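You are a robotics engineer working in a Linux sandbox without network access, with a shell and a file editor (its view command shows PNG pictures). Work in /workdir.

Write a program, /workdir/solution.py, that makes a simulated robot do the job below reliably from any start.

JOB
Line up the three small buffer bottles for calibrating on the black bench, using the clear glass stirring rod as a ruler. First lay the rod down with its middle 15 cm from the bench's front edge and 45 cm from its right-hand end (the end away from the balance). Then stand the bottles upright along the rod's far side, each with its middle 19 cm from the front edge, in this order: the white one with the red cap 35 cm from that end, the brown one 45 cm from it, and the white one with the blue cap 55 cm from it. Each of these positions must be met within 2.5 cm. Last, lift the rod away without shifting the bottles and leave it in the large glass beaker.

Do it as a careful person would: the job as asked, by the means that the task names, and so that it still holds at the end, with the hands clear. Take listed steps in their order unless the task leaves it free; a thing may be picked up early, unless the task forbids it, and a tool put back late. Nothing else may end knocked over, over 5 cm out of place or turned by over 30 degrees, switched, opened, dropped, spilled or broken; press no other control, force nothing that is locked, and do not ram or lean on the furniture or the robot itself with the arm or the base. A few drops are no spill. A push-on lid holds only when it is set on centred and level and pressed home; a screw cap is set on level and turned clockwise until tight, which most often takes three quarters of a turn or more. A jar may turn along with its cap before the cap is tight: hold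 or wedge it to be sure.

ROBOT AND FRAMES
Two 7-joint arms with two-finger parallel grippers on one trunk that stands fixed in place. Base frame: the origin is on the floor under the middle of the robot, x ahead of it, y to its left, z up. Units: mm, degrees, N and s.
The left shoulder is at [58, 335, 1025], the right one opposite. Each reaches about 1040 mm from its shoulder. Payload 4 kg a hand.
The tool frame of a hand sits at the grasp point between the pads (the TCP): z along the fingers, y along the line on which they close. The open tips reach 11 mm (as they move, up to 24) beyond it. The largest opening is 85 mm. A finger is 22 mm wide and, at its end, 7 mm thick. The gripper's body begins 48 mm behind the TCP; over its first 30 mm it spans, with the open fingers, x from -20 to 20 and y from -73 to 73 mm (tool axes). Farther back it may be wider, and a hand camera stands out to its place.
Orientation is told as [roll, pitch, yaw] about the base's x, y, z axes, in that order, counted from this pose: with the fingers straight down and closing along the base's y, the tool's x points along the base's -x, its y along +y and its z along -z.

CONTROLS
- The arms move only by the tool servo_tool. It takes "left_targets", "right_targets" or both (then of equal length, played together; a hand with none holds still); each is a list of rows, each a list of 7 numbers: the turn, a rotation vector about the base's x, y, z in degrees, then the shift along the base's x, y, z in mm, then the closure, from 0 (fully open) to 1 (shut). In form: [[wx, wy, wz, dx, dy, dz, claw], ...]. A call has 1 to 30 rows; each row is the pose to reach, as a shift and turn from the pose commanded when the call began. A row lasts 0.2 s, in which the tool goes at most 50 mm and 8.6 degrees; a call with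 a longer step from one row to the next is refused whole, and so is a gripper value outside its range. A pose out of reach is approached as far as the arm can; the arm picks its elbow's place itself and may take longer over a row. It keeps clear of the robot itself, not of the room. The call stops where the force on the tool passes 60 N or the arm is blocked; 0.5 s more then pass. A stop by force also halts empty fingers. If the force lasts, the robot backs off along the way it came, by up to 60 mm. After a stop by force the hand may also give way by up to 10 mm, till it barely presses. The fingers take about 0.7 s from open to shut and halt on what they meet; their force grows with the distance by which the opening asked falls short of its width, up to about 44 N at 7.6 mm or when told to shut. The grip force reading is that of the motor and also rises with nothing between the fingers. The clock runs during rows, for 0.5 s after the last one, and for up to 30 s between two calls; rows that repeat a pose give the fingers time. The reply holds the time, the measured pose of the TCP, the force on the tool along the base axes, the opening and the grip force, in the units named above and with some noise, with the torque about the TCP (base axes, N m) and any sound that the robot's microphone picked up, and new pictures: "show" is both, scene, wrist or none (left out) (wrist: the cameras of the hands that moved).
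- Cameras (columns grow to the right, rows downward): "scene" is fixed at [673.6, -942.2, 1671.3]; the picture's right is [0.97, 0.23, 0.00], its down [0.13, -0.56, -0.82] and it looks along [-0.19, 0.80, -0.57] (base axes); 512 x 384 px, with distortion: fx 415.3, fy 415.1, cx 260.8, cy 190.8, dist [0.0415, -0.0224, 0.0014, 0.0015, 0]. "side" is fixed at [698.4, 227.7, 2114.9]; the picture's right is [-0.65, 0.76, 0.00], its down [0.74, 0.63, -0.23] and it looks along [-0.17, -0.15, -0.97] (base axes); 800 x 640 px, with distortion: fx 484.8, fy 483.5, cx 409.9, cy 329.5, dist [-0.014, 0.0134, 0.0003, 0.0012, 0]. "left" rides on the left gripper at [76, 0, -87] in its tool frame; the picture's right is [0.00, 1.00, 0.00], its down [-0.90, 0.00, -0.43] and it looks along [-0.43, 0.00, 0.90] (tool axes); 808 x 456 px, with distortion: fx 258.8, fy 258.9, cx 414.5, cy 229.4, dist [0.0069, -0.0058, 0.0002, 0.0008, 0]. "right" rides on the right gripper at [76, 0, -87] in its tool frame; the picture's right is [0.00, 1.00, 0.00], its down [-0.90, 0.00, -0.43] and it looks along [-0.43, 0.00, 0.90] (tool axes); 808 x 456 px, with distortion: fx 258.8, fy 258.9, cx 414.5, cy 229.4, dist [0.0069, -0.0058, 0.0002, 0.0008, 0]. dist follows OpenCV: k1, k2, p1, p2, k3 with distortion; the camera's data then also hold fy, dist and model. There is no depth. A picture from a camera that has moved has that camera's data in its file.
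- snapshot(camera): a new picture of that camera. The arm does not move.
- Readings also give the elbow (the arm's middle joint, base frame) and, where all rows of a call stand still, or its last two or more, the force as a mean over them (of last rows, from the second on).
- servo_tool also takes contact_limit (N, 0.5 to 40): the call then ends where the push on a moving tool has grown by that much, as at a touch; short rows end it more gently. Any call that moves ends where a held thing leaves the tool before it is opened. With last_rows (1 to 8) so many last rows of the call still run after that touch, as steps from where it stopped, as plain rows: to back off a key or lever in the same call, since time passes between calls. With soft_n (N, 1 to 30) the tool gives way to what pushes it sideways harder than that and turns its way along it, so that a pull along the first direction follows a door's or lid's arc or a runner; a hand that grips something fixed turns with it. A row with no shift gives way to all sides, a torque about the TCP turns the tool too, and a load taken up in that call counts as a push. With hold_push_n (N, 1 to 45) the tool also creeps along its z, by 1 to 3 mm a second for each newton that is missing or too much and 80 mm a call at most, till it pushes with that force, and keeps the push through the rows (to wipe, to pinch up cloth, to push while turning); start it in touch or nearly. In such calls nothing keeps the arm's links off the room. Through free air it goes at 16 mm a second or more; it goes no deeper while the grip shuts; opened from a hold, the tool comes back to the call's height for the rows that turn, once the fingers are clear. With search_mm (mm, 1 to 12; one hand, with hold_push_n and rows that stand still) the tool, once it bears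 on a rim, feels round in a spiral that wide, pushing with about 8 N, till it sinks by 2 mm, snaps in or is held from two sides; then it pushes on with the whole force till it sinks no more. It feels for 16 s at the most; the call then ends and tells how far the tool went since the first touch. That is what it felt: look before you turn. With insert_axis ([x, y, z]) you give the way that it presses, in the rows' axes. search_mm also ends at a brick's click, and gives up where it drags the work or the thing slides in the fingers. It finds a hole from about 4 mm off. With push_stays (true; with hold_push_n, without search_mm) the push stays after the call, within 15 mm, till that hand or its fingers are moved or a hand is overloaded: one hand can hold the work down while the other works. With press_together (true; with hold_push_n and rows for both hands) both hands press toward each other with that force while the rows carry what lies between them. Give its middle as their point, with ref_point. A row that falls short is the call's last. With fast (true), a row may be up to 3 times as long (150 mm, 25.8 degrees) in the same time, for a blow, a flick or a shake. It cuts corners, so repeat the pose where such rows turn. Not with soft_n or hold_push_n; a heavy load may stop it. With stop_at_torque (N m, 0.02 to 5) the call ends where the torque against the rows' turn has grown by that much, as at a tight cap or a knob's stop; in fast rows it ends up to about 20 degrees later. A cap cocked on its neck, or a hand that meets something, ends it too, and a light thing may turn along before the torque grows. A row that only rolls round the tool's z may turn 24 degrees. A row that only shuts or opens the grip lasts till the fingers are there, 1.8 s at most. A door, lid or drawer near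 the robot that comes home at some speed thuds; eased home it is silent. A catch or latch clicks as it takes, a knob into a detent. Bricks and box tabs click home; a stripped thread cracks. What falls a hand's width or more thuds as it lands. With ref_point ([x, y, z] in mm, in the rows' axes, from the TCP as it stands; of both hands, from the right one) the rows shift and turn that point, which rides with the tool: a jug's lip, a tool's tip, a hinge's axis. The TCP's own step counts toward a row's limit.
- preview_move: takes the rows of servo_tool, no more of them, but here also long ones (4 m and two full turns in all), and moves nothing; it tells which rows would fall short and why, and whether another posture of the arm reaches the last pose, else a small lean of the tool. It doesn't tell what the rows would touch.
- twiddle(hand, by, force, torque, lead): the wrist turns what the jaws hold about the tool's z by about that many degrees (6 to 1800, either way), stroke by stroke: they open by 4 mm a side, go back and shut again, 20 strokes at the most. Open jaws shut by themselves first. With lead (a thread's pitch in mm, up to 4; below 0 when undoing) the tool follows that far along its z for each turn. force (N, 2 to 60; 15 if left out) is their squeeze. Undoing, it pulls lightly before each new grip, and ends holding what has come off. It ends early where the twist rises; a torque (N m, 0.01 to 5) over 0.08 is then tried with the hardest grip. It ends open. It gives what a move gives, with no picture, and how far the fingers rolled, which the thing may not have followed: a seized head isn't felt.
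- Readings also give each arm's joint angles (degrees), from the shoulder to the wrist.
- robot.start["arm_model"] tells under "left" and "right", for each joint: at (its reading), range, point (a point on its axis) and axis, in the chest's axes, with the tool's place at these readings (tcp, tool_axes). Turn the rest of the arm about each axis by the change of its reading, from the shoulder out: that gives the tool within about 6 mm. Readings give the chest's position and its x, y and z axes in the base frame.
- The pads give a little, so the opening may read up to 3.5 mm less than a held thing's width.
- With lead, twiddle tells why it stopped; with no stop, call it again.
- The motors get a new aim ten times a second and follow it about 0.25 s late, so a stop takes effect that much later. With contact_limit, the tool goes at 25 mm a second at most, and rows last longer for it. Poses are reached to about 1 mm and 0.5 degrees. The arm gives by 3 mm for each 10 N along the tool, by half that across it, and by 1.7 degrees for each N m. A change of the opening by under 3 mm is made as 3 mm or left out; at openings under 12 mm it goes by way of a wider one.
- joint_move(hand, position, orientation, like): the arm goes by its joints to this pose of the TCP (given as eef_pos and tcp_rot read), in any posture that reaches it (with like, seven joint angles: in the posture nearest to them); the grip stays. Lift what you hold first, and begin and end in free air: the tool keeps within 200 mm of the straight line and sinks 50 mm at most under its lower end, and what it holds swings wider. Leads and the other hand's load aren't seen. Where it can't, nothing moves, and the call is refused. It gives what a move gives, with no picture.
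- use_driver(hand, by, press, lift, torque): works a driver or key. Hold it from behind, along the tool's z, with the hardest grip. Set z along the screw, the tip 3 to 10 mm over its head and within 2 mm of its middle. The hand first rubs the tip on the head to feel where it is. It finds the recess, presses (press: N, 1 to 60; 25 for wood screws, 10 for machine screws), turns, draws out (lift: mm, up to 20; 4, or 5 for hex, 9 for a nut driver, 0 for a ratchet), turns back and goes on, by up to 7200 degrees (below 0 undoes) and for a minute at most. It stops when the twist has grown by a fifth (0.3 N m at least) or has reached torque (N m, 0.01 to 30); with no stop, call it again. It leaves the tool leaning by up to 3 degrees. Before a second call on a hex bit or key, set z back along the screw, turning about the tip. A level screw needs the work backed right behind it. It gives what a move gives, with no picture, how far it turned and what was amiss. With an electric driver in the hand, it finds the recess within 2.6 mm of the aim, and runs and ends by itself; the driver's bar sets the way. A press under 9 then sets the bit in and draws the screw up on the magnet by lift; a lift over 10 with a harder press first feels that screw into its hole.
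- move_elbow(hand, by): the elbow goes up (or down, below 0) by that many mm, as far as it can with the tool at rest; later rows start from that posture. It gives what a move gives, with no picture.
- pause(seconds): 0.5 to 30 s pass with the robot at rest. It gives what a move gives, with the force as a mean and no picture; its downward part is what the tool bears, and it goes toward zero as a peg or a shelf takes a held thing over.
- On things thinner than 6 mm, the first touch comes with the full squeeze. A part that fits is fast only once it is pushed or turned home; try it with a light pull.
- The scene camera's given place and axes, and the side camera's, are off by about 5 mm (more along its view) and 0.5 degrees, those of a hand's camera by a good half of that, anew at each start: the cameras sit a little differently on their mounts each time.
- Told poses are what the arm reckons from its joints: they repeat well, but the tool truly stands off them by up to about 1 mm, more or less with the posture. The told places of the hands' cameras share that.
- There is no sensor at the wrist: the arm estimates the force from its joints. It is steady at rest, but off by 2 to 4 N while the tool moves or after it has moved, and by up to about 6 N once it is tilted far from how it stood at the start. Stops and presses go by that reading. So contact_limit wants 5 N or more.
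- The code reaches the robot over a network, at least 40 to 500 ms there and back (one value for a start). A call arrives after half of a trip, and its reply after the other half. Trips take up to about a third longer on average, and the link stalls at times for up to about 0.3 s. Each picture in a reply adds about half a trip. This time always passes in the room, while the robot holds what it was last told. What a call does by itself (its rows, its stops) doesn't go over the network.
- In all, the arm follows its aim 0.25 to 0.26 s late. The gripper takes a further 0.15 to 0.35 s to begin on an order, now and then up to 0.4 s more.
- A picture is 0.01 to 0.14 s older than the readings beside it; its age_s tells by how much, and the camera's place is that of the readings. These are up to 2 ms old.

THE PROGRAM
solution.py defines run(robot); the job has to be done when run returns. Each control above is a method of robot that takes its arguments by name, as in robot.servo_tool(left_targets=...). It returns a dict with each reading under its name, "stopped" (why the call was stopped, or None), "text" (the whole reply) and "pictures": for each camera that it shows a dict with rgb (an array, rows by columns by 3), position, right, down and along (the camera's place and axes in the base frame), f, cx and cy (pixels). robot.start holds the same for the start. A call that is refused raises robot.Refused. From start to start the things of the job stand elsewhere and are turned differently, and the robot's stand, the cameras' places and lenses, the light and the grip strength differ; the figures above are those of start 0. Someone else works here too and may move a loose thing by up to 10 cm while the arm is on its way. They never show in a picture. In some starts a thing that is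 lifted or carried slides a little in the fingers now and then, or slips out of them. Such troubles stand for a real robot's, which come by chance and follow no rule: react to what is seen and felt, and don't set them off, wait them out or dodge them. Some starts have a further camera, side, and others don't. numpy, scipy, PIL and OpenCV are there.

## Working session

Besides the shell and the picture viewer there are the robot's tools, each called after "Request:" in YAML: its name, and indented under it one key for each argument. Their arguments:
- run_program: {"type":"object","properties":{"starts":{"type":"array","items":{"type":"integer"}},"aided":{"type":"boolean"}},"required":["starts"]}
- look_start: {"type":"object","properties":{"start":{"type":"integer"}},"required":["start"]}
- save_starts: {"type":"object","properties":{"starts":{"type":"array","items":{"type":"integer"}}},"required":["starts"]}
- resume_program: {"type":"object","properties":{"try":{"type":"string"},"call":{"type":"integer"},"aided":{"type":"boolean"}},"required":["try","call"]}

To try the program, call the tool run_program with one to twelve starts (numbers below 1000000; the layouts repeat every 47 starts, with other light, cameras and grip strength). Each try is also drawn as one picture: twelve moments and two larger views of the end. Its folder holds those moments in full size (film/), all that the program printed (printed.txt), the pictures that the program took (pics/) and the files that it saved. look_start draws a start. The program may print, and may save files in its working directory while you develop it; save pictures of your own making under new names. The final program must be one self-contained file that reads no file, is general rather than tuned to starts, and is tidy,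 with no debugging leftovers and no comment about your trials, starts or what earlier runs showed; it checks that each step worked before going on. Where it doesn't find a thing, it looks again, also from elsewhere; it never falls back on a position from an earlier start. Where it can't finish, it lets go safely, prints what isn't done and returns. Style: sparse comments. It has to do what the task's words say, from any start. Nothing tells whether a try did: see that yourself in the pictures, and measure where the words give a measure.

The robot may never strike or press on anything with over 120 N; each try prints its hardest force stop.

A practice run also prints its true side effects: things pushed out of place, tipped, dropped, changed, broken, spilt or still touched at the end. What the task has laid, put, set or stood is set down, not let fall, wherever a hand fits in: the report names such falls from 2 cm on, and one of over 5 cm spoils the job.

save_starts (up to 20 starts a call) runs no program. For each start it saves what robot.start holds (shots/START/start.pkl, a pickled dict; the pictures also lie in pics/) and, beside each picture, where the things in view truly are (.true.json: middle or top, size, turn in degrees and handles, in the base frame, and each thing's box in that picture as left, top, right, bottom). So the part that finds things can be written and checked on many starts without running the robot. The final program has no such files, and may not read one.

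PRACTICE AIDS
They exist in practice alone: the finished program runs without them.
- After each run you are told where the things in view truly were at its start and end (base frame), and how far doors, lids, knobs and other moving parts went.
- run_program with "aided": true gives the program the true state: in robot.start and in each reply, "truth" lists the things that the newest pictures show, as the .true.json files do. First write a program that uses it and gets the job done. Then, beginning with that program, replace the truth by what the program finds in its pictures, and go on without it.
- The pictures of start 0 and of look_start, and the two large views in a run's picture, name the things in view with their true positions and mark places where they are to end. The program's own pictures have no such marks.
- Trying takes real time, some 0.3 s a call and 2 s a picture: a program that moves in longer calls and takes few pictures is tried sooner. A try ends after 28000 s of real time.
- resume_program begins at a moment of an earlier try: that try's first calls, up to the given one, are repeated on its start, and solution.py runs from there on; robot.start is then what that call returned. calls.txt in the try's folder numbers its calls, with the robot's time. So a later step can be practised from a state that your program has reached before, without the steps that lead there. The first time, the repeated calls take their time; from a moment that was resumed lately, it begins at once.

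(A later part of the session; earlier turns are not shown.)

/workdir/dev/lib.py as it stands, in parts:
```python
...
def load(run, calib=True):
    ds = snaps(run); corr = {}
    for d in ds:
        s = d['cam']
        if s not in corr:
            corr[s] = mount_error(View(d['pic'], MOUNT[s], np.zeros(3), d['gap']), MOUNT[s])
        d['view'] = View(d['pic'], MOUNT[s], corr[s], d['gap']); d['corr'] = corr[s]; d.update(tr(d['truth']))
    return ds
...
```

```bash
cd /workdir && sed -n 1,34p runs/022_start166/log.txt | cut -c1-230; echo ......; grep -n -B4 "SETBACK" runs/022_start160/log.txt | grep -v "snap\|err " | cut -c1-250 | head -70
```

```text
1 3.5 r ['unwind', 'hover'] [469.6, -429.8, 1190.2] [-0.2, 0.1, -89.9] F [0.7, 0.4, 0.3] gap 85.2 q [1, 16, 23, 62, -6, 104, 110]  []
2 8.1 r ['hover', 'survey'] [580.7, -230.8, 1190.1] [0.3, 36.0, 179.9] F [-0.6, -1.5, -0.4] gap 0.0 q [43, 5, 30, 86, 7, 55, -16]  []
3 11.8 l ['unwind', 'hover'] [470.4, 430.8, 1189.8] [-0.1, -0.1, 90.1] F [0.0, -0.7, 2.7] gap 85.2 q [3, 16, 25, 62, -7, 103, 110]  []
4 15.7 l ['hover', 'survey'] [579.4, 228.5, 1190.0] [0.1, 36.1, 179.8] F [-0.1, 0.0, 2.4] gap 0.0 q [45, 5, 32, 86, 6, 54, -16]  []
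5 snap 1 left ['survey']
6 snap 2 right ['survey']
      # bench [6.9 5.5 4. ] | height/0.75
      # red 2 err [0.8 4.8] | red/0.96/0.53
      # brown 2 err [0.1 5. ] | brown/0.87/0.36
      # blue 2 err [0.4 3.8] | blue/0.97/0.50
      # beaker 2 err [1.6 2.4] | beaker/0.44/0.13
      # rod 2 err [0.9 4.6] 90.2 | rod/0.15
7 23.0 l ['hover', 'park'] [390.3, 541.0, 1199.6] [0.1, 36.3, -179.9] F [0.2, 0.9, 1.8] gap 0.0 q [39, -30, 54, 98, 14, 65, 17]  []
8 26.0 r ['feel_bench', 'advance'] [586.8, -293.6, 1043.0] [0.0, -0.3, 179.9] F [0.3, -1.1, 0.7] gap 0.0 q [19, 32, 28, 66, -15, 86, 7]  []
9 27.8 r ['feel_bench', 'advance'] [586.9, -294.8, 888.1] [-0.2, 0.1, 179.9] F [0.8, 0.8, 0.8] gap 0.0 q [20, 39, 27, 84, -20, 62, 12]  []
10 33.3 r ['feel', 'feel_bench'] [586.9, -295.1, 859.2] [-0.2, 0.1, 179.9] F [0.5, 0.4, 2.4] gap 0.0 q [19, 41, 26, 86, -20, 58, 13] stopped in row 23 (right hand): the force on the tool changed by as much as was asked; the comman
11 34.9 r ['feel', 'feel_bench'] [586.9, -295.0, 859.2] [-0.2, 0.1, 179.9] F [0.5, 0.5, 2.1] gap 0.0 q [19, 41, 26, 86, -20, 58, 12] stopped in row 4 (right hand): the force on the tool changed by as much as was asked; the command
12 37.1 r ['feel_bench', 'advance'] [587.5, -294.1, 1043.0] [0.3, 0.0, -179.6] F [1.1, 0.1, 0.8] gap 0.0 q [19, 32, 28, 66, -14, 85, 7]  []
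13 40.1 r ['hover', 'survey'] [580.3, -230.9, 1188.9] [-0.3, 35.8, 179.8] F [-0.5, -2.0, -1.0] gap 0.0 q [42, 5, 30, 86, 6, 55, -16]  []
14 43.3 l ['hover', 'survey'] [579.9, 229.4, 1189.5] [-0.1, 35.9, -179.8] F [-0.4, 1.7, 1.9] gap 0.0 q [42, 5, 28, 86, 7, 55, -17]  []
15 snap 3 left ['survey']
16 snap 4 right ['survey']
      # bench [ 6.5  3.5 -0.1] | 
      # red 2 err [4.5 3.9] | red/0.95/0.51
      # brown 2 err [3.4 5.4] | brown/0.87/0.32
      # blue 2 err [3.8 3.6] | blue/0.95/0.42
      # beaker 2 err [2.9 3.5] | beaker/0.41/0.14
      # rod 2 err [1.5 3. ] 90.0 | rod/0.15
17 50.2 l ['hover', 'park'] [389.5, 540.5, 1200.9] [0.2, 36.2, -179.9] F [2.1, 0.7, 1.9] gap 0.0 q [39, -29, 54, 97, 13, 65, 18]  []
18 54.7 r ['take_rod', 'lay_rod'] [688.1, -208.4, 1035.4] [0.3, 0.1, -89.9] F [0.9, -0.5, -0.4] gap 20.1 q [14, 51, 12, 28, -10, 100, 82]  []
19 56.6 r ['take_rod', 'lay_rod'] [728.6, -209.2, 919.0] [-0.1, 0.2, -89.9] F [0.7, -0.6, 0.7] gap 20.1 q [13, 60, 11, 31, -10, 90, 83]  []
20 snap 5 right ['watch_rod', 'take_rod']
      # rod 1 err [-0.9 -5. ] 90.2 | rod/0.13
21 58.6 r ['take_rod', 'lay_rod'] [726.5, -209.2, 920.8] [-0.1, -0.2, -89.9] F [1.5, -0.9, 1.2] gap 20.1 q [13, 60, 11, 32, -10, 89, 83]  []
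......
46-      ~ rod [712.0, -268.0, 860.0] -> [696.0, -141.0, 862.0] 90.0 0 [859.0, 866.0]
47-29 63.2 r ['carry', 'lay_rod'] [696.2, -144.5, 883.4] [0.0, 0.1, -90.4] F [0.7, -1.6, -0.5] gap 6.9 q [175, -76, 90, 45, 79, 100, 48]  []
48-      ~ rod [696.0, -141.0, 862.0] -> [696.0, -139.0, 862.0] 90.0 0 [858.0, 865.0]
49-30 64.0 r ['carry', 'lay_rod'] [696.1, -143.1, 882.9] [0.0, 0.0, -90.3] F [1.0, -1.9, 0.8] gap 6.9 q [176, -76, 91, 45, 79, 99, 48]  []
50:      # SETBACK the right hand fell short of its aim | 
--
85-      ~ rod [716.0, -269.0, 859.0] -> [698.0, -145.0, 860.0] 90.0 1 [857.0, 864.0]
86-53 110.5 r ['carry', 'lay_rod'] [698.5, -147.6, 881.5] [0.1, 0.0, -89.8] F [0.4, -2.0, 0.0] gap 6.9 q [175, -75, 93, 45, 77, 98, 49]  []
87-      ~ rod [698.0, -145.0, 860.0] -> [698.0, -144.0, 862.0] 90.0 1 [858.0, 865.0]
88-54 111.3 r ['carry', 'lay_rod'] [698.5, -146.7, 882.6] [0.1, 0.0, -89.8] F [-0.3, -1.1, 0.8] gap 6.9 q [175, -76, 91, 45, 79, 99, 49]  []
89:      # SETBACK the right hand fell short of its aim | 
--
135-      ~ rod [717.0, -268.0, 859.0] -> [692.0, -100.0, 862.0] 91.0 2 [858.0, 866.0]
136-83 170.5 r ['carry', 'lay_rod'] [692.7, -141.5, 882.8] [0.1, -0.3, 90.4] F [-0.6, -0.1, 0.3] gap 6.9 q [175, -74, 96, 46, 74, 97, -131]  []
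137-      ~ rod [692.0, -100.0, 862.0] -> [691.0, -98.0, 862.0] 90.0 1 [858.0, 866.0]
138-84 171.3 r ['carry', 'lay_rod'] [692.1, -140.0, 882.8] [0.0, -0.2, 90.4] F [-0.9, -0.9, 0.2] gap 6.9 q [175, -74, 96, 46, 74, 97, -132]  []
139:      # SETBACK the right hand fell short of its aim | 
--
193-      ~ rod [718.0, -267.0, 861.0] -> [687.0, -61.0, 863.0] 91.0 1 [858.0, 867.0]
194-115 238.6 r ['carry', 'lay_rod'] [687.2, -67.2, 885.4] [0.2, 12.4, -89.3] F [0.3, -1.6, -0.5] gap 6.9 q [175, -74, 94, 48, 67, 88, 46]  []
195-      ~ rod [687.0, -61.0, 863.0] -> [687.0, -59.0, 863.0] 90.0 1 [858.0, 867.0]
196-116 239.4 r ['carry', 'lay_rod'] [687.1, -66.2, 885.4] [0.2, 12.4, -89.8] F [0.2, -1.8, -0.6] gap 6.9 q [175, -74, 94, 48, 67, 88, 46]  []
197:      # SETBACK the right hand fell short of its aim | 
--
256-149 321.0 r ['grip', 'take_rod'] [718.3, -284.9, 860.9] [0.0, -12.2, 91.3] F [-2.0, -2.0, 3.6] gap 6.9 q [14, 63, 48, 49, -54, 86, -67]  []
257-150 322.5 r ['carry', 'lay_rod'] [721.2, -283.0, 882.5] [0.2, -12.2, 91.8] F [-1.5, -1.1, 0.6] gap 0.0 q [14, 63, 50, 45, -54, 90, -68] stopped in row 5 (right hand): the held thing left the tool; the commanded pose is now the measured one []
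258:      # SETBACK stopped in row 5 (right hand): the held thing left the tool; the commanded pose is now the measured one | 
--
451-      ~ rod [679.0, 0.0, 838.0] -> [677.0, 3.0, 855.0] 90.0 1 [852.0, 859.0]
452-266 578.1 l ['stow_rod', 'advance'] [675.0, -51.6, 876.5] [-6.0, 0.1, 90.4] F [3.4, 1.8, 2.3] gap 6.9 q [-142, -67, -148, 27, -27, 84, 66]  []
453-      ~ rod [677.0, 3.0, 855.0] -> [641.0, -11.0, 839.0] 89.0 7 [835.0, 842.0]
454-267 579.8 l ['stow_rod', 'advance'] [639.5, -53.6, 941.5] [-6.0, 0.1, 90.3] F [3.4, -1.2, 1.8] gap 0.0 q [-139, -59, -145, 33, -27, 87, 66] stopped in row 5 (left hand): the held thing left the tool; the commanded pose is now the measured one []
455:      # SETBACK stopped in row 5 (left hand): the held thing left the tool; the commanded pose is now the measured one | 
--
487-288 618.8 l ['stow_rod', 'advance'] [588.7, -53.3, 1060.1] [-5.9, -0.1, 88.5] F [3.2, -0.8, 1.1] gap 6.9 q [-137, -51, -146, 26, -24, 100, 64]  []
488-      ~ rod [592.0, -10.0, 1039.0] -> [791.0, 396.0, 1063.0] 143.0 39 [982.0, 1144.0]
489-289 624.1 l ['aim_at_beaker', 'stow_rod'] [806.3, 382.9, 1106.9] [-3.2, 39.1, 143.2] F [4.1, -0.2, 3.1] gap 6.9 q [-175, -59, -89, 43, -106, 98, 68]  []
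490-290 625.0 l ['aim_at_beaker', 'stow_rod'] [806.4, 383.9, 1106.5] [-3.3, 39.1, 143.2] F [5.4, -0.5, 2.0] gap 6.9 q [-175, -60, -86, 43, -110, 99, 68]  []
491:      # SETBACK the left hand fell short of its aim | 
--
542-320 689.3 l ['stow_rod', 'advance'] [588.6, -52.0, 1060.3] [-6.3, 0.1, 88.0] F [2.9, 0.0, 0.1] gap 6.9 q [-130, -60, -88, 28, -74, 111, 74]  []
543-      ~ rod [592.0, -10.0, 1039.0] -> [790.0, 394.0, 1063.0] 142.0 39 [982.0, 1144.0]
544-321 694.4 l ['aim_at_beaker', 'stow_rod'] [805.8, 380.9, 1106.0] [-3.2, 38.4, 142.4] F [6.0, 0.0, 2.8] gap 6.9 q [-176, -60, -87, 42, -109, 100, 68]  []
545-322 695.2 l ['aim_at_beaker', 'stow_rod'] [805.7, 380.9, 1106.0] [-3.3, 38.5, 142.3] F [6.2, 0.2, 1.6] gap 6.9 q [-176, -61, -85, 42, -110, 100, 68]  []
546:      # SETBACK the left hand fell short of its aim | 
--
607-357 771.0 l ['stow_rod', 'advance'] [588.4, -52.5, 1060.5] [-6.0, 0.2, 87.0] F [2.7, 0.0, 0.1] gap 6.9 q [-130, -60, -90, 27, -74, 111, 75]  []
608-      ~ rod [593.0, -9.0, 1039.0] -> [789.0, 392.0, 1061.0] 142.0 38 [981.0, 1141.0]
609-358 776.1 l ['aim_at_beaker', 'stow_rod'] [804.8, 377.8, 1105.2] [-3.5, 38.1, 141.7] F [3.6, -1.7, 1.4] gap 6.9 q [-175, -60, -87, 42, -109, 100, 68]  []
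610-359 776.9 l ['aim_at_beaker', 'stow_rod'] [806.1, 379.0, 1105.5] [-3.6, 38.2, 141.6] F [3.7, -1.5, 2.1] gap 6.9 q [-176, -60, -87, 42, -109, 100, 68]  []
611:      # SETBACK the left hand fell short of its aim | 
--
680-397 869.2 l ['stow_rod', 'advance'] [588.7, -52.7, 1060.5] [-5.8, 0.2, 87.2] F [4.0, -0.5, 0.1] gap 6.9 q [-131, -60, -88, 26, -76, 112, 74]  []
681-      ~ rod [593.0, -10.0, 1038.0] -> [792.0, 393.0, 1062.0] 142.0 39 [980.0, 1143.0]
682-398 874.2 l ['aim_at_beaker', 'stow_rod'] [806.5, 379.1, 1105.9] [-3.6, 38.2, 142.0] F [3.8, -1.4, 1.6] gap 6.9 q [-175, -60, -87, 42, -108, 99, 68]  []
683-399 875.0 l ['aim_at_beaker', 'stow_rod'] [806.4, 380.5, 1105.9] [-3.6, 38.2, 142.0] F [4.1, 1.2, 0.6] gap 6.9 q [-176, -60, -87, 42, -108, 99, 68]  []
684:      # SETBACK the left hand fell short of its aim | 
--
762-441 998.1 l ['stow_rod', 'advance'] [589.3, -51.9, 1060.7] [-6.0, 0.1, 86.8] F [3.6, 1.4, -0.1] gap 6.9 q [-131, -62, -80, 27, -83, 114, 75]  []
763-      ~ rod [594.0, -9.0, 1039.0] -> [791.0, 395.0, 1061.0] 142.0 39 [979.0, 1142.0]
764-442 1003.2 l ['aim_at_beaker', 'stow_rod'] [806.0, 380.8, 1105.0] [-3.7, 38.5, 142.1] F [4.9, -1.1, 1.5] gap 6.9 q [-175, -60, -87, 43, -108, 99, 68]  []
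765-443 1004.0 l ['aim_at_beaker', 'stow_rod'] [806.1, 381.7, 1105.9] [-3.7, 38.5, 142.1] F [5.6, -1.0, 2.0] gap 6.9 q [-175, -60, -87, 42, -108, 99, 68]  []
766:      # SETBACK the left hand fell short of its aim | 
--
841-      ~ rod [642.0, -10.0, 838.0] -> [641.0, -9.0, 856.0] 86.0 1 [851.0, 860.0]
842-485 1127.5 l ['stow_rod', 'advance'] [636.5, -52.4, 876.9] [-6.1, -0.5, 86.6] F [5.2, -1.5, 1.2] gap 6.9 q [-128, -78, -80, 42, -88, 99, 84]  []
843-      ~ rod [641.0, -9.0, 856.0] -> [629.0, -17.0, 839.0] 85.0 0 [835.0, 842.0]
844-486 1129.1 l ['stow_rod', 'advance'] [617.9, -52.5, 940.6] [-6.2, 0.1, 86.0] F [2.4, -0.3, -1.8] gap 0.0 q [-126, -72, -80, 42, -85, 104, 85] stopped in row 5 (left hand): the held thing left the tool; the commanded pose is now the measured one [
845:      # SETBACK stopped in row 5 (left hand): the held thing left the tool; the commanded pose is now the measured one | 
--
```

```bash
cd /workdir && grep -v "err \|~ \|snap" runs/022_start160/log.txt | head -32 | cut -c1-200; python - <<'EOF'
import pickle,glob,numpy as np
for d in sorted(glob.glob('/workdir/shots/*'),key=lambda s:int(s.split('/')[-1])):
    st=pickle.load(open(d+'/start.pkl','rb'))
    print(d.split('/')[-1],[round(a) for a in st['left_joint angles']],[round(a) for a in st['right_joint angles']],np.round(st['left_eef_pos']),np.round(st['right_eef_pos']), st['chest position'])
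st=pickle.load(open('/workdir/shots/0/start.pkl','rb'))
print(st['arm_model'])
EOF
```

```text
1 3.4 l ['unwind', 'hover'] [470.2, 430.1, 1190.2] [-0.1, 0.2, 90.0] F [4.3, -1.5, 0.1] gap 85.1 q [1, 16, 23, 62, -7, 103, 110]  []
2 7.0 l ['hover', 'survey'] [579.9, 229.2, 1190.7] [0.0, 36.0, 179.8] F [3.0, 1.1, 2.1] gap 0.0 q [44, 5, 31, 86, 7, 55, -16]  []
3 10.4 r ['unwind', 'hover'] [470.0, -430.0, 1190.1] [-0.1, -0.3, -90.1] F [-0.7, -0.6, 1.1] gap 85.1 q [128, -22, 120, 62, 20, 105, 89]  []
4 14.1 r ['hover', 'survey'] [580.0, -230.2, 1190.3] [0.4, 36.0, -179.8] F [0.4, -3.2, -1.9] gap 0.0 q [149, -6, 130, 87, 19, 56, -23]  []
      # bench [ 8.  -1.5  1. ] | height/0.86
7 20.4 l ['hover', 'park'] [389.9, 540.2, 1199.4] [0.3, 36.0, -179.9] F [4.5, -1.2, 0.9] gap 0.0 q [37, -28, 54, 98, 11, 65, 20]  []
8 22.7 r ['feel_bench', 'advance'] [588.3, -301.3, 1039.9] [0.0, 0.2, 180.0] F [0.3, -2.0, 0.8] gap 0.0 q [158, -36, 136, 67, 24, 86, -18]  []
9 24.3 r ['feel_bench', 'advance'] [587.9, -301.4, 885.3] [0.0, 0.1, 180.0] F [-0.3, -2.0, 0.8] gap 0.0 q [158, -44, 140, 84, 30, 63, -24]  []
10 29.4 r ['feel', 'feel_bench'] [588.2, -301.8, 859.3] [0.0, 0.1, 180.0] F [-0.7, -0.8, 1.8] gap 0.0 q [158, -46, 140, 86, 32, 60, -26] stopped in row 21 (right hand): the force on the tool changed b
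11 30.8 r ['feel', 'feel_bench'] [588.6, -301.8, 859.3] [0.0, -0.3, 180.0] F [-0.5, -0.4, 1.3] gap 0.0 q [158, -46, 140, 85, 32, 61, -26] stopped in row 4 (right hand): the force on the tool changed b
12 32.8 r ['feel_bench', 'advance'] [587.8, -301.7, 1040.6] [-0.1, 0.1, 180.0] F [-0.3, -1.6, 0.8] gap 0.0 q [157, -36, 134, 67, 25, 86, -19]  []
13 34.8 r ['hover', 'survey'] [579.9, -231.0, 1189.3] [-0.2, 35.9, 179.7] F [-1.8, -2.3, -0.9] gap 0.0 q [146, -6, 127, 87, 19, 56, -24]  []
14 37.7 l ['hover', 'survey'] [580.0, 229.5, 1189.2] [0.1, 35.8, -179.9] F [4.6, -1.6, 2.4] gap 0.0 q [39, 5, 26, 86, 8, 55, -17]  []
      # bench [ 7.9 -2.8  0. ] | 
17 43.8 l ['hover', 'park'] [390.1, 540.1, 1200.2] [-0.2, 36.2, 179.7] F [4.4, -1.4, 2.3] gap 0.0 q [36, -28, 54, 98, 10, 64, 20]  []
18 47.4 r ['take_rod', 'lay_rod'] [698.7, -270.2, 1034.5] [-0.2, 0.2, -89.9] F [-1.2, -1.8, 0.2] gap 20.1 q [173, -58, 124, 27, 46, 106, 74]  []
19 48.8 r ['take_rod', 'lay_rod'] [712.0, -271.9, 919.5] [0.1, -0.1, -90.5] F [-0.5, -2.8, 1.3] gap 20.1 q [167, -62, 125, 44, 46, 89, 67]  []
21 50.1 r ['take_rod', 'lay_rod'] [712.3, -270.3, 919.3] [0.2, 0.0, -89.2] F [-0.6, -1.6, 0.6] gap 20.1 q [167, -62, 125, 45, 46, 89, 68]  []
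22 52.9 r ['take_rod', 'lay_rod'] [711.4, -271.6, 871.2] [-0.3, 0.0, -89.2] F [-1.3, -0.6, 2.1] gap 20.1 q [166, -64, 126, 49, 47, 84, 67]  []
24 55.9 r ['feel', 'take_rod'] [711.7, -270.7, 859.5] [0.3, 0.0, -89.2] F [0.5, -0.3, 4.0] gap 20.1 q [166, -64, 126, 51, 47, 81, 66]  []
25 56.7 r ['take_rod', 'lay_rod'] [712.3, -270.9, 859.5] [-0.1, 0.1, -89.1] F [-0.4, -1.0, 5.5] gap 20.1 q [166, -65, 126, 50, 47, 82, 66]  []
27 58.5 r ['grip', 'take_rod'] [712.5, -271.8, 859.7] [0.1, 0.0, -89.2] F [-0.6, -1.8, 5.3] gap 6.9 q [166, -65, 126, 50, 47, 82, 66]  []
28 60.1 r ['carry', 'lay_rod'] [712.3, -271.4, 881.3] [-0.4, 0.1, -90.2] F [-1.0, -2.5, -0.7] gap 6.9 q [167, -64, 126, 48, 47, 85, 66]  []
29 63.2 r ['carry', 'lay_rod'] [696.2, -144.5, 883.4] [0.0, 0.1, -90.4] F [0.7, -1.6, -0.5] gap 6.9 q [175, -76, 90, 45, 79, 100, 48]  []
30 64.0 r ['carry', 'lay_rod'] [696.1, -143.1, 882.9] [0.0, 0.0, -90.3] F [1.0, -1.9, 0.8] gap 6.9 q [176, -76, 91, 45, 79, 99, 48]  []
      # SETBACK the right hand fell short of its aim | 
31 66.2 r ['withdraw'] [712.3, -271.3, 881.2] [-0.4, 0.2, -90.4] F [-1.2, -1.6, 0.9] gap 6.9 q [163, -76, 90, 48, 79, 100, 58]  []
32 67.4 r ['set_down', 'withdraw'] [711.8, -271.6, 873.0] [0.2, 0.1, -89.3] F [-2.2, -2.2, 1.4] gap 6.9 q [162, -76, 90, 50, 79, 98, 58]  []
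33 70.4 r ['feel', 'set_down'] [713.4, -271.1, 859.7] [0.3, 0.0, -89.3] F [-1.8, -2.7, 5.2] gap 6.9 q [162, -77, 91, 51, 80, 97, 57]  []
34 72.0 r ['grip', 'let_go'] [713.4, -271.1, 859.7] [0.2, 0.0, -89.3] F [-0.6, -2.4, 0.6] gap 22.1 q [162, -77, 91, 51, 80, 97, 57]  []
35 73.6 r ['withdraw'] [712.6, -271.2, 915.2] [0.2, 0.1, -89.3] F [-0.4, -2.5, 2.0] gap 22.1 q [164, -73, 90, 45, 78, 102, 60]  []
36 76.1 r ['withdraw'] [712.7, -271.9, 1034.9] [0.2, 0.1, -89.3] F [-0.4, -1.9, 1.2] gap 22.1 q [176, -64, 97, 18, 75, 113, 76]  []
0 [-27, 15, -62, 74, 14, 99, 148] [-27, 5, 18, 78, -2, 97, -135] [ 408.  213. 1172.] [ 316. -570. 1172.] [0.1, 0.1, 1024.7]
1 [12, 3, -20, 80, 1, 97, 148] [-6, 5, 38, 79, -3, 97, -136] [ 342.  157. 1172.] [ 331. -551. 1172.] [0.1, 0.1, 1024.7]
2 [22, 3, -10, 80, 0, 97, 148] [30, 4, -2, 71, 0, 105, 148] [ 343.  155. 1172.] [ 345. -150. 1214.] [-0.1, -0.0, 1024.9]
3 [59, -3, 30, 78, 2, 104, 152] [-3, 5, 42, 79, -4, 97, -136] [ 320.  199. 1214.] [ 330. -553. 1172.] [0.0, 0.0, 1024.7]
4 [37, 8, 2, 75, 0, 97, 145] [-27, 5, 20, 78, -2, 97, -134] [ 358.  114. 1172.] [ 312. -573. 1172.] [-0.1, -0.0, 1024.7]
5 [33, 9, -4, 68, 0, 103, 144] [-34, 12, -64, 76, 11, 98, 152] [ 359.  111. 1202.] [ 396. -233. 1172.] [0.1, 0.2, 1024.8]
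6 [32, 8, -4, 75, 1, 97, 144] [-24, 5, 30, 79, -3, 97, -125] [ 358.  114. 1172.] [ 282. -601. 1173.] [-0.1, 0.2, 1024.9]
7 [26, 2, -3, 70, 0, 108, 151] [26, 1, -4, 82, 0, 97, 150] [ 330.  180. 1236.] [ 335. -170. 1172.] [-0.1, -0.0, 1024.9]
8 [30, 3, -2, 80, 0, 97, 148] [32, 5, -2, 78, 0, 97, 146] [ 344.  151. 1172.] [ 351. -136. 1172.] [-0.1, -0.1, 1024.9]
9 [36, 8, 0, 75, 0, 97, 144] [-24, 14, -57, 74, 11, 98, 150] [ 359.  114. 1172.] [ 407. -213. 1172.] [-0.2, 0.0, 1024.7]
10 [12, 3, -20, 81, 1, 97, 148] [-10, 5, 38, 79, -3, 97, -132] [ 341.  160. 1172.] [ 313. -572. 1172.] [-0.1, -0.1, 1024.7]
11 [27, 7, -9, 76, 1, 97, 144] [-36, 5, 10, 78, -1, 97, -134] [ 356.  120. 1172.] [ 309. -576. 1172.] [0.0, 0.2, 1024.8]
12 [30, 6, -5, 77, 1, 97, 145] [-26, 5, 20, 78, -2, 97, -135] [ 353.  129. 1172.] [ 316. -568. 1172.] [-0.1, 0.2, 1024.7]
13 [33, 4, 0, 80, 0, 97, 148] [29, 3, -3, 80, 0, 97, 148] [ 346.  148. 1172.] [ 343. -153. 1173.] [0.2, 0.1, 1024.9]
14 [27, -1, 0, 74, 0, 107, 153] [35, 8, -1, 70, 0, 102, 144] [ 322.  195. 1229.] [ 358. -116. 1195.] [0.0, 0.1, 1024.8]
15 [17, 3, -16, 80, 1, 97, 148] [-30, 15, -64, 75, 14, 99, 148] [ 342.  156. 1172.] [ 405. -219. 1172.] [-0.1, 0.2, 1024.7]
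16 [28, 6, -6, 70, 1, 104, 146] [29, 2, 0, 69, 0, 109, 151] [ 348.  141. 1211.] [ 332. -177. 1237.] [0.1, 0.2, 1024.9]
17 [18, 2, -12, 82, 0, 97, 149] [-19, 5, 29, 79, -2, 97, -132] [ 337.  166. 1173.] [ 309. -576. 1172.] [0.2, -0.0, 1024.9]
18 [36, -2, 8, 78, 0, 104, 152] [-10, 5, 35, 79, -3, 97, -136] [ 323.  193. 1211.] [ 328. -554. 1172.] [-0.1, 0.1, 1024.8]
19 [32, 3, 1, 80, 0, 97, 148] [-12, 5, 36, 79, -3, 97, -132] [ 343.  153. 1172.] [ 313. -572. 1172.] [-0.0, -0.0, 1024.7]
20 [32, 0, 4, 77, 0, 103, 152] [28, 3, -4, 80, 0, 97, 148] [ 329.  182. 1205.] [ 344. -153. 1172.] [0.1, 0.1, 1024.9]
21 [37, 7, 2, 76, 0, 97, 145] [-17, 11, -45, 74, 8, 98, 153] [ 356.  122. 1172.] [ 408. -213. 1173.] [-0.0, -0.0, 1024.7]
22 [29, 6, -7, 77, 1, 97, 145] [25, 7, -11, 70, 1, 103, 144] [ 354.  128. 1172.] [ 353. -131. 1204.] [0.1, 0.1, 1024.8]
23 [27, 5, -6, 73, 0, 102, 147] [-12, 5, 37, 79, -3, 97, -131] [ 346.  146. 1202.] [ 310. -575. 1172.] [0.1, 0.0, 1024.8]
24 [15, 3, -17, 81, 1, 97, 148] [-14, 5, 32, 79, -3, 97, -134] [ 340.  160. 1172.] [ 321. -564. 1173.] [-0.0, 0.1, 1024.9]
25 [24, 2, -7, 82, 0, 97, 149] [-19, 6, 30, 72, -3, 103, -132] [ 339.  166. 1172.] [ 312. -573. 1203.] [-0.0, 0.0, 1024.8]
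26 [29, 1, 0, 72, 0, 107, 151] [-25, 5, 20, 78, -2, 97, -136] [ 331.  178. 1227.] [ 319. -566. 1172.] [0.1, -0.0, 1024.9]
27 [9, 3, -24, 80, 1, 97, 147] [-29, 5, 18, 78, -2, 97, -134] [ 341.  157. 1172.] [ 311. -574. 1173.] [-0.1, 0.1, 1024.8]
28 [34, 5, 0, 78, 0, 97, 146] [-19, 13, -50, 74, 10, 98, 151] [ 351.  133. 1172.] [ 410. -209. 1172.] [0.0, -0.1, 1024.7]
29 [32, 6, -2, 69, 0, 105, 146] [29, 3, -1, 69, 0, 108, 150] [ 350.  138. 1213.] [ 335. -172. 1235.] [-0.2, 0.0, 1024.6]
30 [29, 8, -8, 75, 1, 97, 143] [134, -20, 92, 78, 20, 100, 142] [ 358.  116. 1172.] [ 402. -223. 1172.] [-0.0, -0.1, 1024.8]
31 [38, 11, 0, 71, 0, 98, 142] [130, -18, 91, 79, 19, 100, 144] [ 366.   88. 1172.] [ 397. -231. 1172.] [0.1, -0.1, 1024.8]
32 [17, 3, -15, 80, 0, 97, 148] [32, 4, 0, 72, 0, 104, 148] [ 342.  156. 1173.] [ 345. -151. 1212.] [-0.1, 0.0, 1024.8]
33 [36, 7, 1, 75, 0, 97, 145] [33, 6, -1, 72, 0, 102, 146] [ 357.  117. 1172.] [ 352. -132. 1200.] [0.1, 0.1, 1024.7]
34 [33, 5, 0, 78, 0, 97, 147] [-33, 5, 17, 78, -2, 97, -130] [ 350.  138. 1172.] [ 295. -590. 1172.] [-0.1, 0.1, 1024.7]
35 [15, 3, -18, 80, 1, 97, 148] [21, 1, -9, 82, 0, 97, 150] [ 342.  158. 1172.] [ 336. -169. 1172.] [-0.1, -0.0, 1024.8]
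36 [32, 5, -2, 78, 0, 97, 146] [32, 4, -1, 79, 0, 97, 147] [ 352.  134. 1172.] [ 348. -142. 1172.] [-0.2, -0.1, 1024.8]
37 [21, 2, -10, 82, 0, 97, 149] [31, 0, 3, 78, 0, 102, 151] [ 338.  165. 1172.] [ 329. -182. 1203.] [0.2, 0.0, 1024.7]
38 [29, 3, -1, 66, 0, 110, 150] [-10, 5, 34, 79, -3, 97, -137] [ 335.  171. 1246.] [ 330. -553. 1172.] [-0.1, 0.0, 1025.0]
39 [-8, 9, -31, 75, 5, 97, 157] [-10, 5, 32, 79, -3, 97, -138] [ 405.  218. 1173.] [ 334. -547. 1172.] [0.1, -0.1, 1024.9]
40 [36, 10, -2, 72, 0, 98, 142] [-19, 5, 34, 79, -3, 97, -128] [ 364.   96. 1172.] [ 294. -591. 1172.] [0.1, -0.1, 1024.8]
41 [27, 6, -9, 77, 1, 97, 145] [-12, 5, 36, 79, -3, 97, -132] [ 353.  130. 1172.] [ 315. -570. 1172.] [-0.0, -0.1, 1025.0]
42 [34, 8, -2, 75, 0, 97, 144] [126, -25, 78, 81, 25, 103, 136] [ 358.  116. 1172.] [ 388. -248. 1172.] [-0.0, 0.1, 1024.7]
43 [-10, 10, -35, 74, 6, 98, 156] [19, 2, -11, 82, 0, 97, 150] [ 407.  214. 1172.] [ 337. -168. 1172.] [-0.2, 0.0, 1024.8]
44 [27, 6, -8, 77, 1, 97, 145] [-9, 5, 36, 79, -3, 97, -135] [ 353.  131. 1173.] [ 325. -558. 1172.] [-0.0, 0.0, 1024.6]
45 [40, 11, 2, 70, 0, 98, 142] [123, -23, 78, 82, 23, 102, 139] [ 367.   82. 1172.] [ 384. -252. 1172.] [0.0, -0.1, 1024.8]
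46 [25, 3, -6, 72, 0, 106, 150] [-30, 14, -64, 75, 13, 98, 148] [ 336.  168. 1221.] [ 404. -219. 1173.] [0.0, -0.1, 1024.7]
{'left': {'at': [-26.73, 15.08, -62.04, 73.77, 13.49, 98.69, 147.57], 'range': [[-175.0, 175.0], [-126.0, 126.0], [-175.0, 175.0], [2.0, 145.0], [-175.0, 175.0], [-117.0, 117.0], [-175.0, 175.0]], 'point': [[60.0, 330.0, -128.4], [57.6, 334.8, 0.0], [103.6, 365.1, 203.1], [149.0, 384.6, 407.7], [319.5, 269.2, 441.0], [407.8, 213.0, 457.2], [408.0, 212.8, 289.8]], 'axis': [[0.0, 0.0, -1.0], [-0.4498, 0.8931, 0.0], [0.2324, 0.1171, 0.9655], [0.5508, 0.8023, -0.2299], [0.8346, -0.5292, 0.1528], [0.5354, 0.8446, 0.0008], [0.0019, -0.0003, -1.0]], 'slides': [False, False, False, False, False, False, False], 'tcp': [408.2, 212.8, 147.7], 'tool_axes': [[-1.0, -0.001, -0.0019], [-0.001, 1.0, -0.0003], [0.0019, -0.0003, -1.0]]}, 'right': {'at': [-27.3, 4.88, 18.18, 78.36, -1.55, 96.87, -134.86], 'range': [[-175.0, 175.0], [-126.0, 126.0], [-175.0, 175.0], [2.0, 145.0], [-175.0, 175.0], [-117.0, 117.0], [-175.0, 175.0]], 'point': [[60.0, -330.0, -128.4], [57.5, -334.8, 0.0], [70.5, -348.7, 209.6], [91.0, -352.4, 419.1], [241.2, -494.8, 444.3], [315.4, -569.3, 457.2], [315.8, -569.4, 289.7]], 'axis': [[0.0, 0.0, 1.0], [0.4586, 0.8886, 0.0], [-0.0756, 0.039, -0.9964], [0.712, 0.7017, -0.0266], [-0.699, 0.7047, -0.1218], [0.7099, 0.7043, 0.0003], [-0.0018, 0.0013, 1.0]], 'slides': [False, False, False, False, False, False, False], 'tcp': [316.0, -569.6, 147.7], 'tool_axes': [[-1.0, 0.0016, -0.0018], [0.0016, 1.0, -0.0013], [0.0018, -0.0013, -1.0]]}}
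```

```bash
cd /workdir && grep " l \[" runs/022_start160/log.txt | sed -e 's/F \[[^]]*\]//' | cut -c1-150 | awk 'NR>12 && NR<75'
```

```text
92 190.3 l ['hover', 'survey'] [580.1, 229.6, 1190.1] [-0.2, 35.9, 179.7]  gap 0.0 q [13, 5, -4, 85, 12, 55, -20]  []
95 195.0 l ['hover', 'survey'] [680.2, 380.3, 1140.0] [0.0, 35.9, -179.8]  gap 0.0 q [-7, 18, 0, 78, -5, 48, 9]  []
99 204.6 l ['hover', 'survey'] [480.8, 400.8, 1189.3] [0.0, 35.9, -179.8]  gap 0.0 q [-13, -9, 3, 99, -11, 55, 19]  []
103 217.2 l ['hover', 'park'] [389.7, 540.2, 1199.6] [0.0, 36.2, 179.7]  gap 0.0 q [-18, -10, 30, 97, -23, 68, 53]  []
124 259.7 l ['hover', 'survey'] [579.7, 228.9, 1190.2] [-0.2, 35.9, -179.8]  gap 0.0 q [1, 6, -18, 85, 15, 56, -23]  []
127 265.2 l ['hover', 'survey'] [679.7, 379.5, 1140.8] [0.2, 36.2, -180.0]  gap 0.0 q [-16, 18, -14, 78, 2, 48, 4]  []
132 277.6 l ['hover', 'survey'] [480.3, 400.5, 1190.1] [0.1, 35.9, 180.0]  gap 0.0 q [-28, -9, -9, 99, -15, 56, 23]  []
136 290.5 l ['hover', 'survey'] [489.4, 181.0, 1188.7] [0.1, 35.9, 179.9]  gap 0.0 q [-23, -4, -49, 93, 15, 57, -31]  []
139 304.6 l ['hover', 'park'] [390.1, 539.0, 1201.3] [0.1, 35.9, -180.0]  gap 0.0 q [-26, -9, 23, 97, -25, 69, 54]  []
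155 335.1 l ['hover', 'survey'] [579.7, 230.9, 1190.0] [0.1, 35.9, 179.9]  gap 0.0 q [-4, 6, -23, 85, 16, 56, -23]  []
159 342.6 l ['hover', 'survey'] [679.6, 378.9, 1140.0] [0.1, 35.9, 179.9]  gap 0.0 q [-21, 19, -21, 78, 6, 48, 1]  []
162 349.8 l ['hover', 'survey'] [480.3, 400.3, 1190.2] [0.0, 36.2, -179.5]  gap 0.0 q [-35, -9, -15, 99, -16, 56, 24]  []
167 364.9 l ['hover', 'survey'] [489.8, 179.7, 1189.8] [-0.1, 36.0, 179.9]  gap 0.0 q [-34, -4, -59, 93, 13, 57, -30]  []
170 376.6 l ['hover', 'survey'] [700.3, 180.3, 1140.1] [0.0, 35.9, 179.8]  gap 0.0 q [-10, 32, -52, 69, 48, 62, -43]  []
174 398.4 l ['hover', 'park'] [390.9, 540.0, 1200.0] [0.0, 36.0, 179.9]  gap 0.0 q [-126, 35, -123, 95, 26, 68, 7]  []
195 440.0 l ['hover', 'survey'] [578.7, 230.1, 1190.5] [0.0, 36.1, 179.9]  gap 0.0 q [-116, -10, -119, 84, -7, 55, -3]  []
198 446.5 l ['hover', 'park'] [390.7, 540.1, 1199.4] [0.0, 36.1, 180.0]  gap 0.0 q [-126, 36, -123, 95, 28, 69, 5]  []
214 479.1 l ['hover', 'survey'] [579.5, 231.0, 1189.7] [0.0, 36.0, -179.8]  gap 0.0 q [-115, -11, -115, 84, -9, 55, -2]  []
217 485.4 l ['hover', 'park'] [390.0, 539.5, 1200.6] [0.0, 36.0, -179.9]  gap 0.0 q [-124, 38, -124, 95, 30, 70, 2]  []
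233 517.4 l ['hover', 'survey'] [580.6, 229.4, 1189.2] [-0.2, 35.9, -179.8]  gap 0.0 q [-112, -13, -111, 84, -12, 56, 0]  []
237 525.9 l ['stand_bottle', 'advance'] [772.9, 233.8, 1044.0] [0.4, 30.0, 172.0]  gap 60.1 q [-155, -43, -134, 61, -41, 59, 25]  []
239 528.1 l ['stand_bottle', 'advance'] [851.1, 221.9, 1009.5] [-0.3, 29.8, 171.6]  gap 60.1 q [-162, -56, -135, 39, -44, 66, 18]  []
241 531.0 l ['stand_bottle', 'advance'] [866.7, 219.4, 969.0] [0.0, 30.1, 171.8]  gap 60.1 q [-162, -59, -135, 39, -46, 62, 19]  []
243 532.8 l ['grip', 'stand_bottle'] [866.7, 219.9, 969.2] [0.0, 30.2, 171.8]  gap 34.3 q [-162, -59, -138, 39, -44, 61, 18]  []
244 534.6 l ['carry', 'stand_bottle'] [866.0, 219.1, 1000.4] [0.0, 30.2, 171.8]  gap 34.3 q [-164, -58, -136, 34, -44, 66, 16]  []
245 538.6 l ['carry', 'stand_bottle'] [722.1, 99.1, 1001.6] [0.1, 29.6, 160.7]  gap 34.3 q [-141, -42, -136, 70, -42, 52, 28]  []
246 540.2 l ['set_down', 'carry'] [723.5, 98.5, 981.8] [-0.1, 30.1, 160.1]  gap 34.3 q [-141, -42, -137, 73, -44, 48, 31]  []
247 543.2 l ['feel', 'set_down'] [722.9, 99.4, 969.4] [0.2, 30.2, 160.8]  gap 34.3 q [-142, -43, -139, 74, -44, 46, 31]  []
248 544.8 l ['grip', 'let_go'] [722.8, 99.3, 969.4] [0.1, 30.1, 160.7]  gap 60.4 q [-142, -43, -139, 74, -44, 46, 31]  []
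249 546.2 l ['stand_bottle', 'advance'] [708.1, 104.1, 1004.9] [0.1, 30.2, 160.7]  gap 60.4 q [-140, -39, -136, 74, -42, 49, 30]  []
250 549.0 l ['stand_bottle', 'advance'] [634.0, 130.8, 1043.3] [-0.3, 29.8, 160.0]  gap 60.4 q [-133, -28, -132, 86, -36, 48, 30]  []
251 550.9 l ['hover', 'survey'] [579.4, 230.3, 1190.2] [0.1, 36.0, -179.9]  gap 0.0 q [-112, -13, -110, 84, -12, 55, 1]  []
256 563.4 l ['take_rod', 'stow_rod'] [604.2, -53.7, 1036.0] [-5.8, 0.1, 90.3]  gap 20.1 q [-138, -54, -147, 26, -24, 98, 63]  []
257 565.8 l ['take_rod', 'stow_rod'] [677.3, -53.5, 920.8] [-6.2, 0.0, 90.4]  gap 20.1 q [-145, -68, -146, 16, -29, 94, 63]  []
259 567.8 l ['take_rod', 'stow_rod'] [676.1, -53.1, 919.0] [-6.1, -0.1, 89.1]  gap 20.1 q [-144, -67, -146, 17, -29, 93, 65]  []
260 570.6 l ['take_rod', 'stow_rod'] [676.2, -53.4, 873.0] [-6.1, -0.1, 89.1]  gap 20.1 q [-142, -67, -148, 27, -26, 84, 67]  []
262 573.9 l ['feel', 'take_rod'] [675.9, -53.0, 860.3] [-5.9, 0.0, 89.5]  gap 19.5 q [-142, -68, -148, 28, -27, 83, 67]  []
263 574.7 l ['take_rod', 'stow_rod'] [676.1, -53.1, 860.3] [-5.9, 0.1, 89.0]  gap 20.1 q [-142, -68, -148, 28, -27, 82, 67]  []
265 576.5 l ['grip', 'take_rod'] [675.2, -54.1, 859.7] [-5.9, 0.1, 89.0]  gap 6.9 q [-142, -68, -148, 28, -27, 82, 68]  []
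266 578.1 l ['stow_rod', 'advance'] [675.0, -51.6, 876.5] [-6.0, 0.1, 90.4]  gap 6.9 q [-142, -67, -148, 27, -27, 84, 66]  []
267 579.8 l ['stow_rod', 'advance'] [639.5, -53.6, 941.5] [-6.0, 0.1, 90.3]  gap 0.0 q [-139, -59, -145, 33, -27, 87, 66] stopped in row 5 (left hand)
268 581.0 l ['grip', 'withdraw'] [639.3, -53.7, 941.1] [-6.0, 0.1, 90.3]  gap 14.9 q [-139, -59, -145, 33, -27, 87, 66]  []
269 582.4 l ['withdraw'] [639.0, -52.9, 973.0] [-6.0, 0.1, 90.4]  gap 14.9 q [-140, -59, -145, 27, -27, 93, 65]  []
270 584.2 l ['withdraw'] [625.1, -54.3, 1034.4] [-6.0, 0.1, 90.4]  gap 14.9 q [-142, -59, -145, 14, -29, 104, 62]  []
271 587.8 l ['hover', 'survey'] [580.1, 230.0, 1189.6] [0.2, 36.2, -180.0]  gap 0.0 q [-110, -14, -107, 84, -15, 56, 3]  []
276 601.3 l ['take_rod', 'stow_rod'] [604.3, -53.0, 1036.8] [-6.4, -0.1, 88.6]  gap 20.1 q [-137, -53, -145, 28, -26, 97, 66]  []
277 603.0 l ['take_rod', 'stow_rod'] [639.5, -53.7, 919.3] [-5.8, -0.1, 88.6]  gap 20.1 q [-138, -60, -146, 36, -26, 84, 68]  []
279 604.9 l ['take_rod', 'stow_rod'] [639.6, -53.1, 920.4] [-5.9, -0.1, 88.6]  gap 20.1 q [-138, -60, -146, 36, -26, 84, 69]  []
280 607.9 l ['take_rod', 'stow_rod'] [639.2, -53.5, 872.4] [-5.9, -0.1, 88.1]  gap 20.1 q [-137, -61, -146, 42, -28, 77, 71]  []
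282 610.9 l ['feel', 'take_rod'] [639.2, -53.6, 860.3] [-6.0, 0.0, 88.0]  gap 20.1 q [-136, -62, -145, 43, -28, 75, 71]  []
283 611.7 l ['take_rod', 'stow_rod'] [639.2, -53.4, 860.3] [-6.2, 0.3, 88.4]  gap 20.1 q [-136, -62, -145, 44, -29, 75, 71]  []
285 613.4 l ['grip', 'take_rod'] [637.5, -53.3, 859.8] [-6.2, 0.3, 88.4]  gap 6.9 q [-136, -61, -145, 45, -29, 74, 71]  []
286 615.0 l ['stow_rod', 'advance'] [636.6, -52.5, 876.8] [-6.2, -0.2, 88.9]  gap 6.9 q [-137, -60, -147, 43, -26, 77, 69]  []
287 616.6 l ['stow_rod', 'advance'] [619.2, -53.7, 940.7] [-5.8, -0.2, 88.9]  gap 6.9 q [-136, -56, -145, 40, -26, 84, 68]  []
288 618.8 l ['stow_rod', 'advance'] [588.7, -53.3, 1060.1] [-5.9, -0.1, 88.5]  gap 6.9 q [-137, -51, -146, 26, -24, 100, 64]  []
289 624.1 l ['aim_at_beaker', 'stow_rod'] [806.3, 382.9, 1106.9] [-3.2, 39.1, 143.2]  gap 6.9 q [-175, -59, -89, 43, -106, 98, 68]  []
290 625.0 l ['aim_at_beaker', 'stow_rod'] [806.4, 383.9, 1106.5] [-3.3, 39.1, 143.2]  gap 6.9 q [-175, -60, -86, 43, -110, 99, 68]  []
291 630.8 l ['withdraw'] [589.0, -52.8, 1060.0] [-5.9, 0.4, 88.6]  gap 6.9 q [-131, -61, -85, 27, -79, 112, 73]  []
292 633.0 l ['withdraw'] [619.0, -53.7, 941.4] [-5.8, -0.6, 89.0]  gap 6.9 q [-127, -70, -86, 39, -79, 102, 80]  []
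293 634.8 l ['withdraw'] [636.9, -52.9, 875.9] [-6.1, -0.2, 89.0]  gap 6.9 q [-127, -76, -88, 42, -81, 96, 82]  []
294 635.5 l ['set_down', 'withdraw'] [637.4, -53.2, 874.4] [-6.2, 0.6, 88.2]  gap 6.9 q [-127, -76, -88, 43, -81, 96, 83]  []
295 638.8 l ['feel', 'set_down'] [637.9, -53.1, 860.0] [-6.4, 0.3, 88.2]  gap 6.9 q [-127, -77, -86, 44, -83, 95, 84]  []
```

```bash
cd /workdir && python - <<'EOF'
import re,glob,numpy as np,collections
# range of q1 by arm over all logged runs
for f in sorted(glob.glob('runs/01[4-8]*/log.txt')+glob.glob('runs/022*/log.txt')):
    Q=collections.defaultdict(list)
    for l in open(f):
        m=re.match(r'\d+ [\d.]+ ([lr]) (\[.*?\]) .* q (\[.*?\])',l)
        if m: Q[m[1]].append(eval(m[3]))
    s=f.split('/')[1]
    print(s,*[(h,np.array(Q[h]).min(0)[[0,1,2,4,6]].tolist(),np.array(Q[h]).max(0)[[0,1,2,4,6]].tolist()) for h in 'lr'])
EOF
```

```text
014_start0 ('l', [-36, -10, -36, -25, -24], [-2, 19, 27, 16, 94]) ('r', [-14, 6, -29, 0, -76], [6, 48, 0, 42, 64])
014_start1 ('l', [-11, -18, -1, -14, -20], [24, 16, 50, 12, 105]) ('r', [0, 5, -16, -6, -71], [18, 54, 21, 29, 71])
014_start3 ('l', [20, 10, 58, -48, 2], [88, 34, 155, -14, 120]) ('r', [1, 5, -12, -7, -70], [20, 56, 24, 24, 71])
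014_start4 ('l', [5, -30, 26, -9, -17], [48, 17, 54, 15, 112]) ('r', [-13, 6, -28, 0, -76], [6, 49, 1, 34, 68])
015_start0 ('l', [-36, -10, -36, -25, -24], [-4, 19, 24, 16, 94]) ('r', [-14, 5, -17, 0, -76], [66, 68, 54, 42, 75])
015_start1 ('l', [-11, -18, 5, -10, -19], [25, 16, 51, 11, 105]) ('r', [0, 5, 0, -6, -71], [58, 67, 42, 20, 79])
015_start4 ('l', [5, -30, 29, -8, -17], [47, 16, 54, 15, 111]) ('r', [-13, 5, -16, 0, -76], [51, 67, 42, 33, 76])
015_start65 ('l', [79, -25, 106, -47, -25], [144, 33, 156, 24, 85]) ('r', [-3, 5, -4, -5, -72], [38, 62, 27, 16, 84])
016_start65 ('l', [21, -26, 70, -76, -95], [145, 82, 156, 25, 84]) ('r', [-3, -29, -11, -5, -72], [63, 71, 54, 14, 84])
016_start66 ('l', [-25, -12, -18, -21, -118], [29, 65, 39, 61, 100]) ('r', [-13, -13, -24, -18, -76], [27, 69, 42, 20, 81])
016_start71 ('l', [-44, -27, -49, -28, -22], [40, 64, 55, 20, 109]) ('r', [-7, -30, 0, -19, -18], [43, 69, 54, 14, 107])
016_start72 ('l', [-3, -25, 7, -11, -18], [37, 58, 54, 10, 108]) ('r', [-39, -11, -59, -23, -25], [32, 70, 33, 31, 93])
016_start73 ('l', [2, -29, 14, -23, -105], [58, 57, 55, 31, 110]) ('r', [-1, -23, -11, -8, -72], [47, 70, 54, 12, 79])
016_start74 ('l', [-30, -30, -14, -64, -18], [47, 67, 54, 14, 111]) ('r', [-10, -21, -22, -3, -75], [53, 68, 53, 22, 75])
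016_start75 ('l', [2, -30, 24, -24, -109], [46, 64, 55, 19, 110]) ('r', [-20, -13, -36, -18, -78], [48, 74, 42, 30, 90])
016_start76 ('l', [-30, -18, -41, -32, -22], [34, 71, 51, 15, 105]) ('r', [-5, -19, -10, -14, -19], [36, 68, 51, 11, 107])
016_start77 ('l', [-28, -26, -21, -50, -111], [39, 67, 54, 10, 109]) ('r', [-3, -40, -5, -34, -16], [67, 68, 59, 33, 110])
016_start78 ('l', [-1, -27, 15, -6, -18], [40, 16, 55, 9, 109]) ('r', [-28, -17, -42, -42, -113], [46, 66, 49, 17, 98])
016_start79 ('l', [-8, -22, 4, -10, -119], [43, 63, 54, 39, 106]) ('r', [-13, -14, -24, -14, -76], [38, 69, 44, 25, 77])
016_start80 ('l', [-11, -25, -16, -21, -121], [46, 54, 54, 55, 108]) ('r', [1, -41, 11, -25, -33], [72, 68, 61, 33, 110])
017_start67 ('l', [-29, -30, -16, -64, -17], [47, 70, 55, 14, 110]) ('r', [-6, -31, 2, -13, -22], [54, 66, 54, 16, 107])
017_start72 ('l', [-3, -24, 8, -12, -18], [36, 57, 54, 10, 108]) ('r', [-38, -10, -61, -23, -25], [31, 70, 32, 31, 92])
017_start73 ('l', [2, -28, 15, -24, -104], [44, 57, 54, 12, 110]) ('r', [-2, -24, -41, -32, -71], [48, 70, 54, 12, 79])
017_start78 ('l', [-1, -27, 16, -6, -18], [40, 16, 55, 9, 109]) ('r', [-28, -15, -45, -35, -33], [44, 66, 45, 18, 98])
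017_start80 ('l', [-3, -25, 7, -10, -19], [37, 54, 54, 10, 108]) ('r', [1, -31, -25, -56, -18], [46, 71, 54, 16, 110])
017_start81 ('l', [-3, -26, 7, -10, -19], [37, 55, 54, 10, 108]) ('r', [-10, -16, -48, -25, -72], [28, 69, 47, 14, 90])
017_start82 ('l', [0, -30, 13, -25, -111], [46, 63, 55, 22, 109]) ('r', [-1, -17, -9, -14, -71], [25, 72, 49, 12, 88])
017_start83 ('l', [-22, -20, -33, -10, -109], [40, 64, 52, 43, 106]) ('r', [1, -42, 11, -32, -16], [73, 72, 66, 35, 110])
017_start84 ('l', [3, -32, 25, -26, -108], [48, 66, 62, 18, 110]) ('r', [-7, -18, -16, -11, -74], [44, 68, 50, 15, 78])
017_start85 ('l', [-36, -29, -28, -50, -19], [43, 62, 54, 12, 108]) ('r', [0, -24, -9, -6, -70], [48, 67, 54, 12, 76])
017_start86 ('l', [18, -26, 79, -92, -94], [143, 83, 157, 25, 84]) ('r', [-12, -21, 8, -35, -19], [71, 70, 64, 10, 109])
017_start87 ('l', [0, -28, 12, -15, -18], [42, 50, 54, 11, 109]) ('r', [-33, -11, -62, -24, -23], [26, 66, 34, 26, 96])
018_start60 ('l', [-160, -34, -150, -44, -35], [47, 57, 55, 33, 110]) ('r', [-147, -53, -104, -73, -62], [56, 73, 54, 43, 95])
018_start81 ('l', [-147, -43, -105, -57, -60], [53, 52, 54, 46, 108]) ('r', [-148, -56, -107, -78, -72], [28, 72, 39, 27, 81])
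018_start83 ('l', [-43, -19, -72, -28, -26], [28, 72, 52, 42, 106]) ('r', [1, -39, 4, -30, -31], [66, 72, 56, 30, 110])
018_start91 ('l', [-31, -28, -34, -72, -18], [42, 66, 54, 11, 110]) ('r', [-1, -39, 4, -20, -40], [70, 72, 55, 30, 109])
022_start160 ('l', [-176, -79, -148, -112, -43], [44, 38, 54, 48, 110]) ('r', [-160, -81, -155, -55, -132], [176, 70, 140, 86, 89])
022_start166 ('l', [3, -30, 16, -20, -17], [45, 58, 54, 14, 110]) ('r', [1, -29, -34, -52, -17], [43, 69, 54, 13, 110])
```

```bash
cd /workdir && cat > solution.py <<'EOF'
def run(robot):
    s = robot.start
    print(s["text"][:900])
EOF
```

```text
(no output)
```

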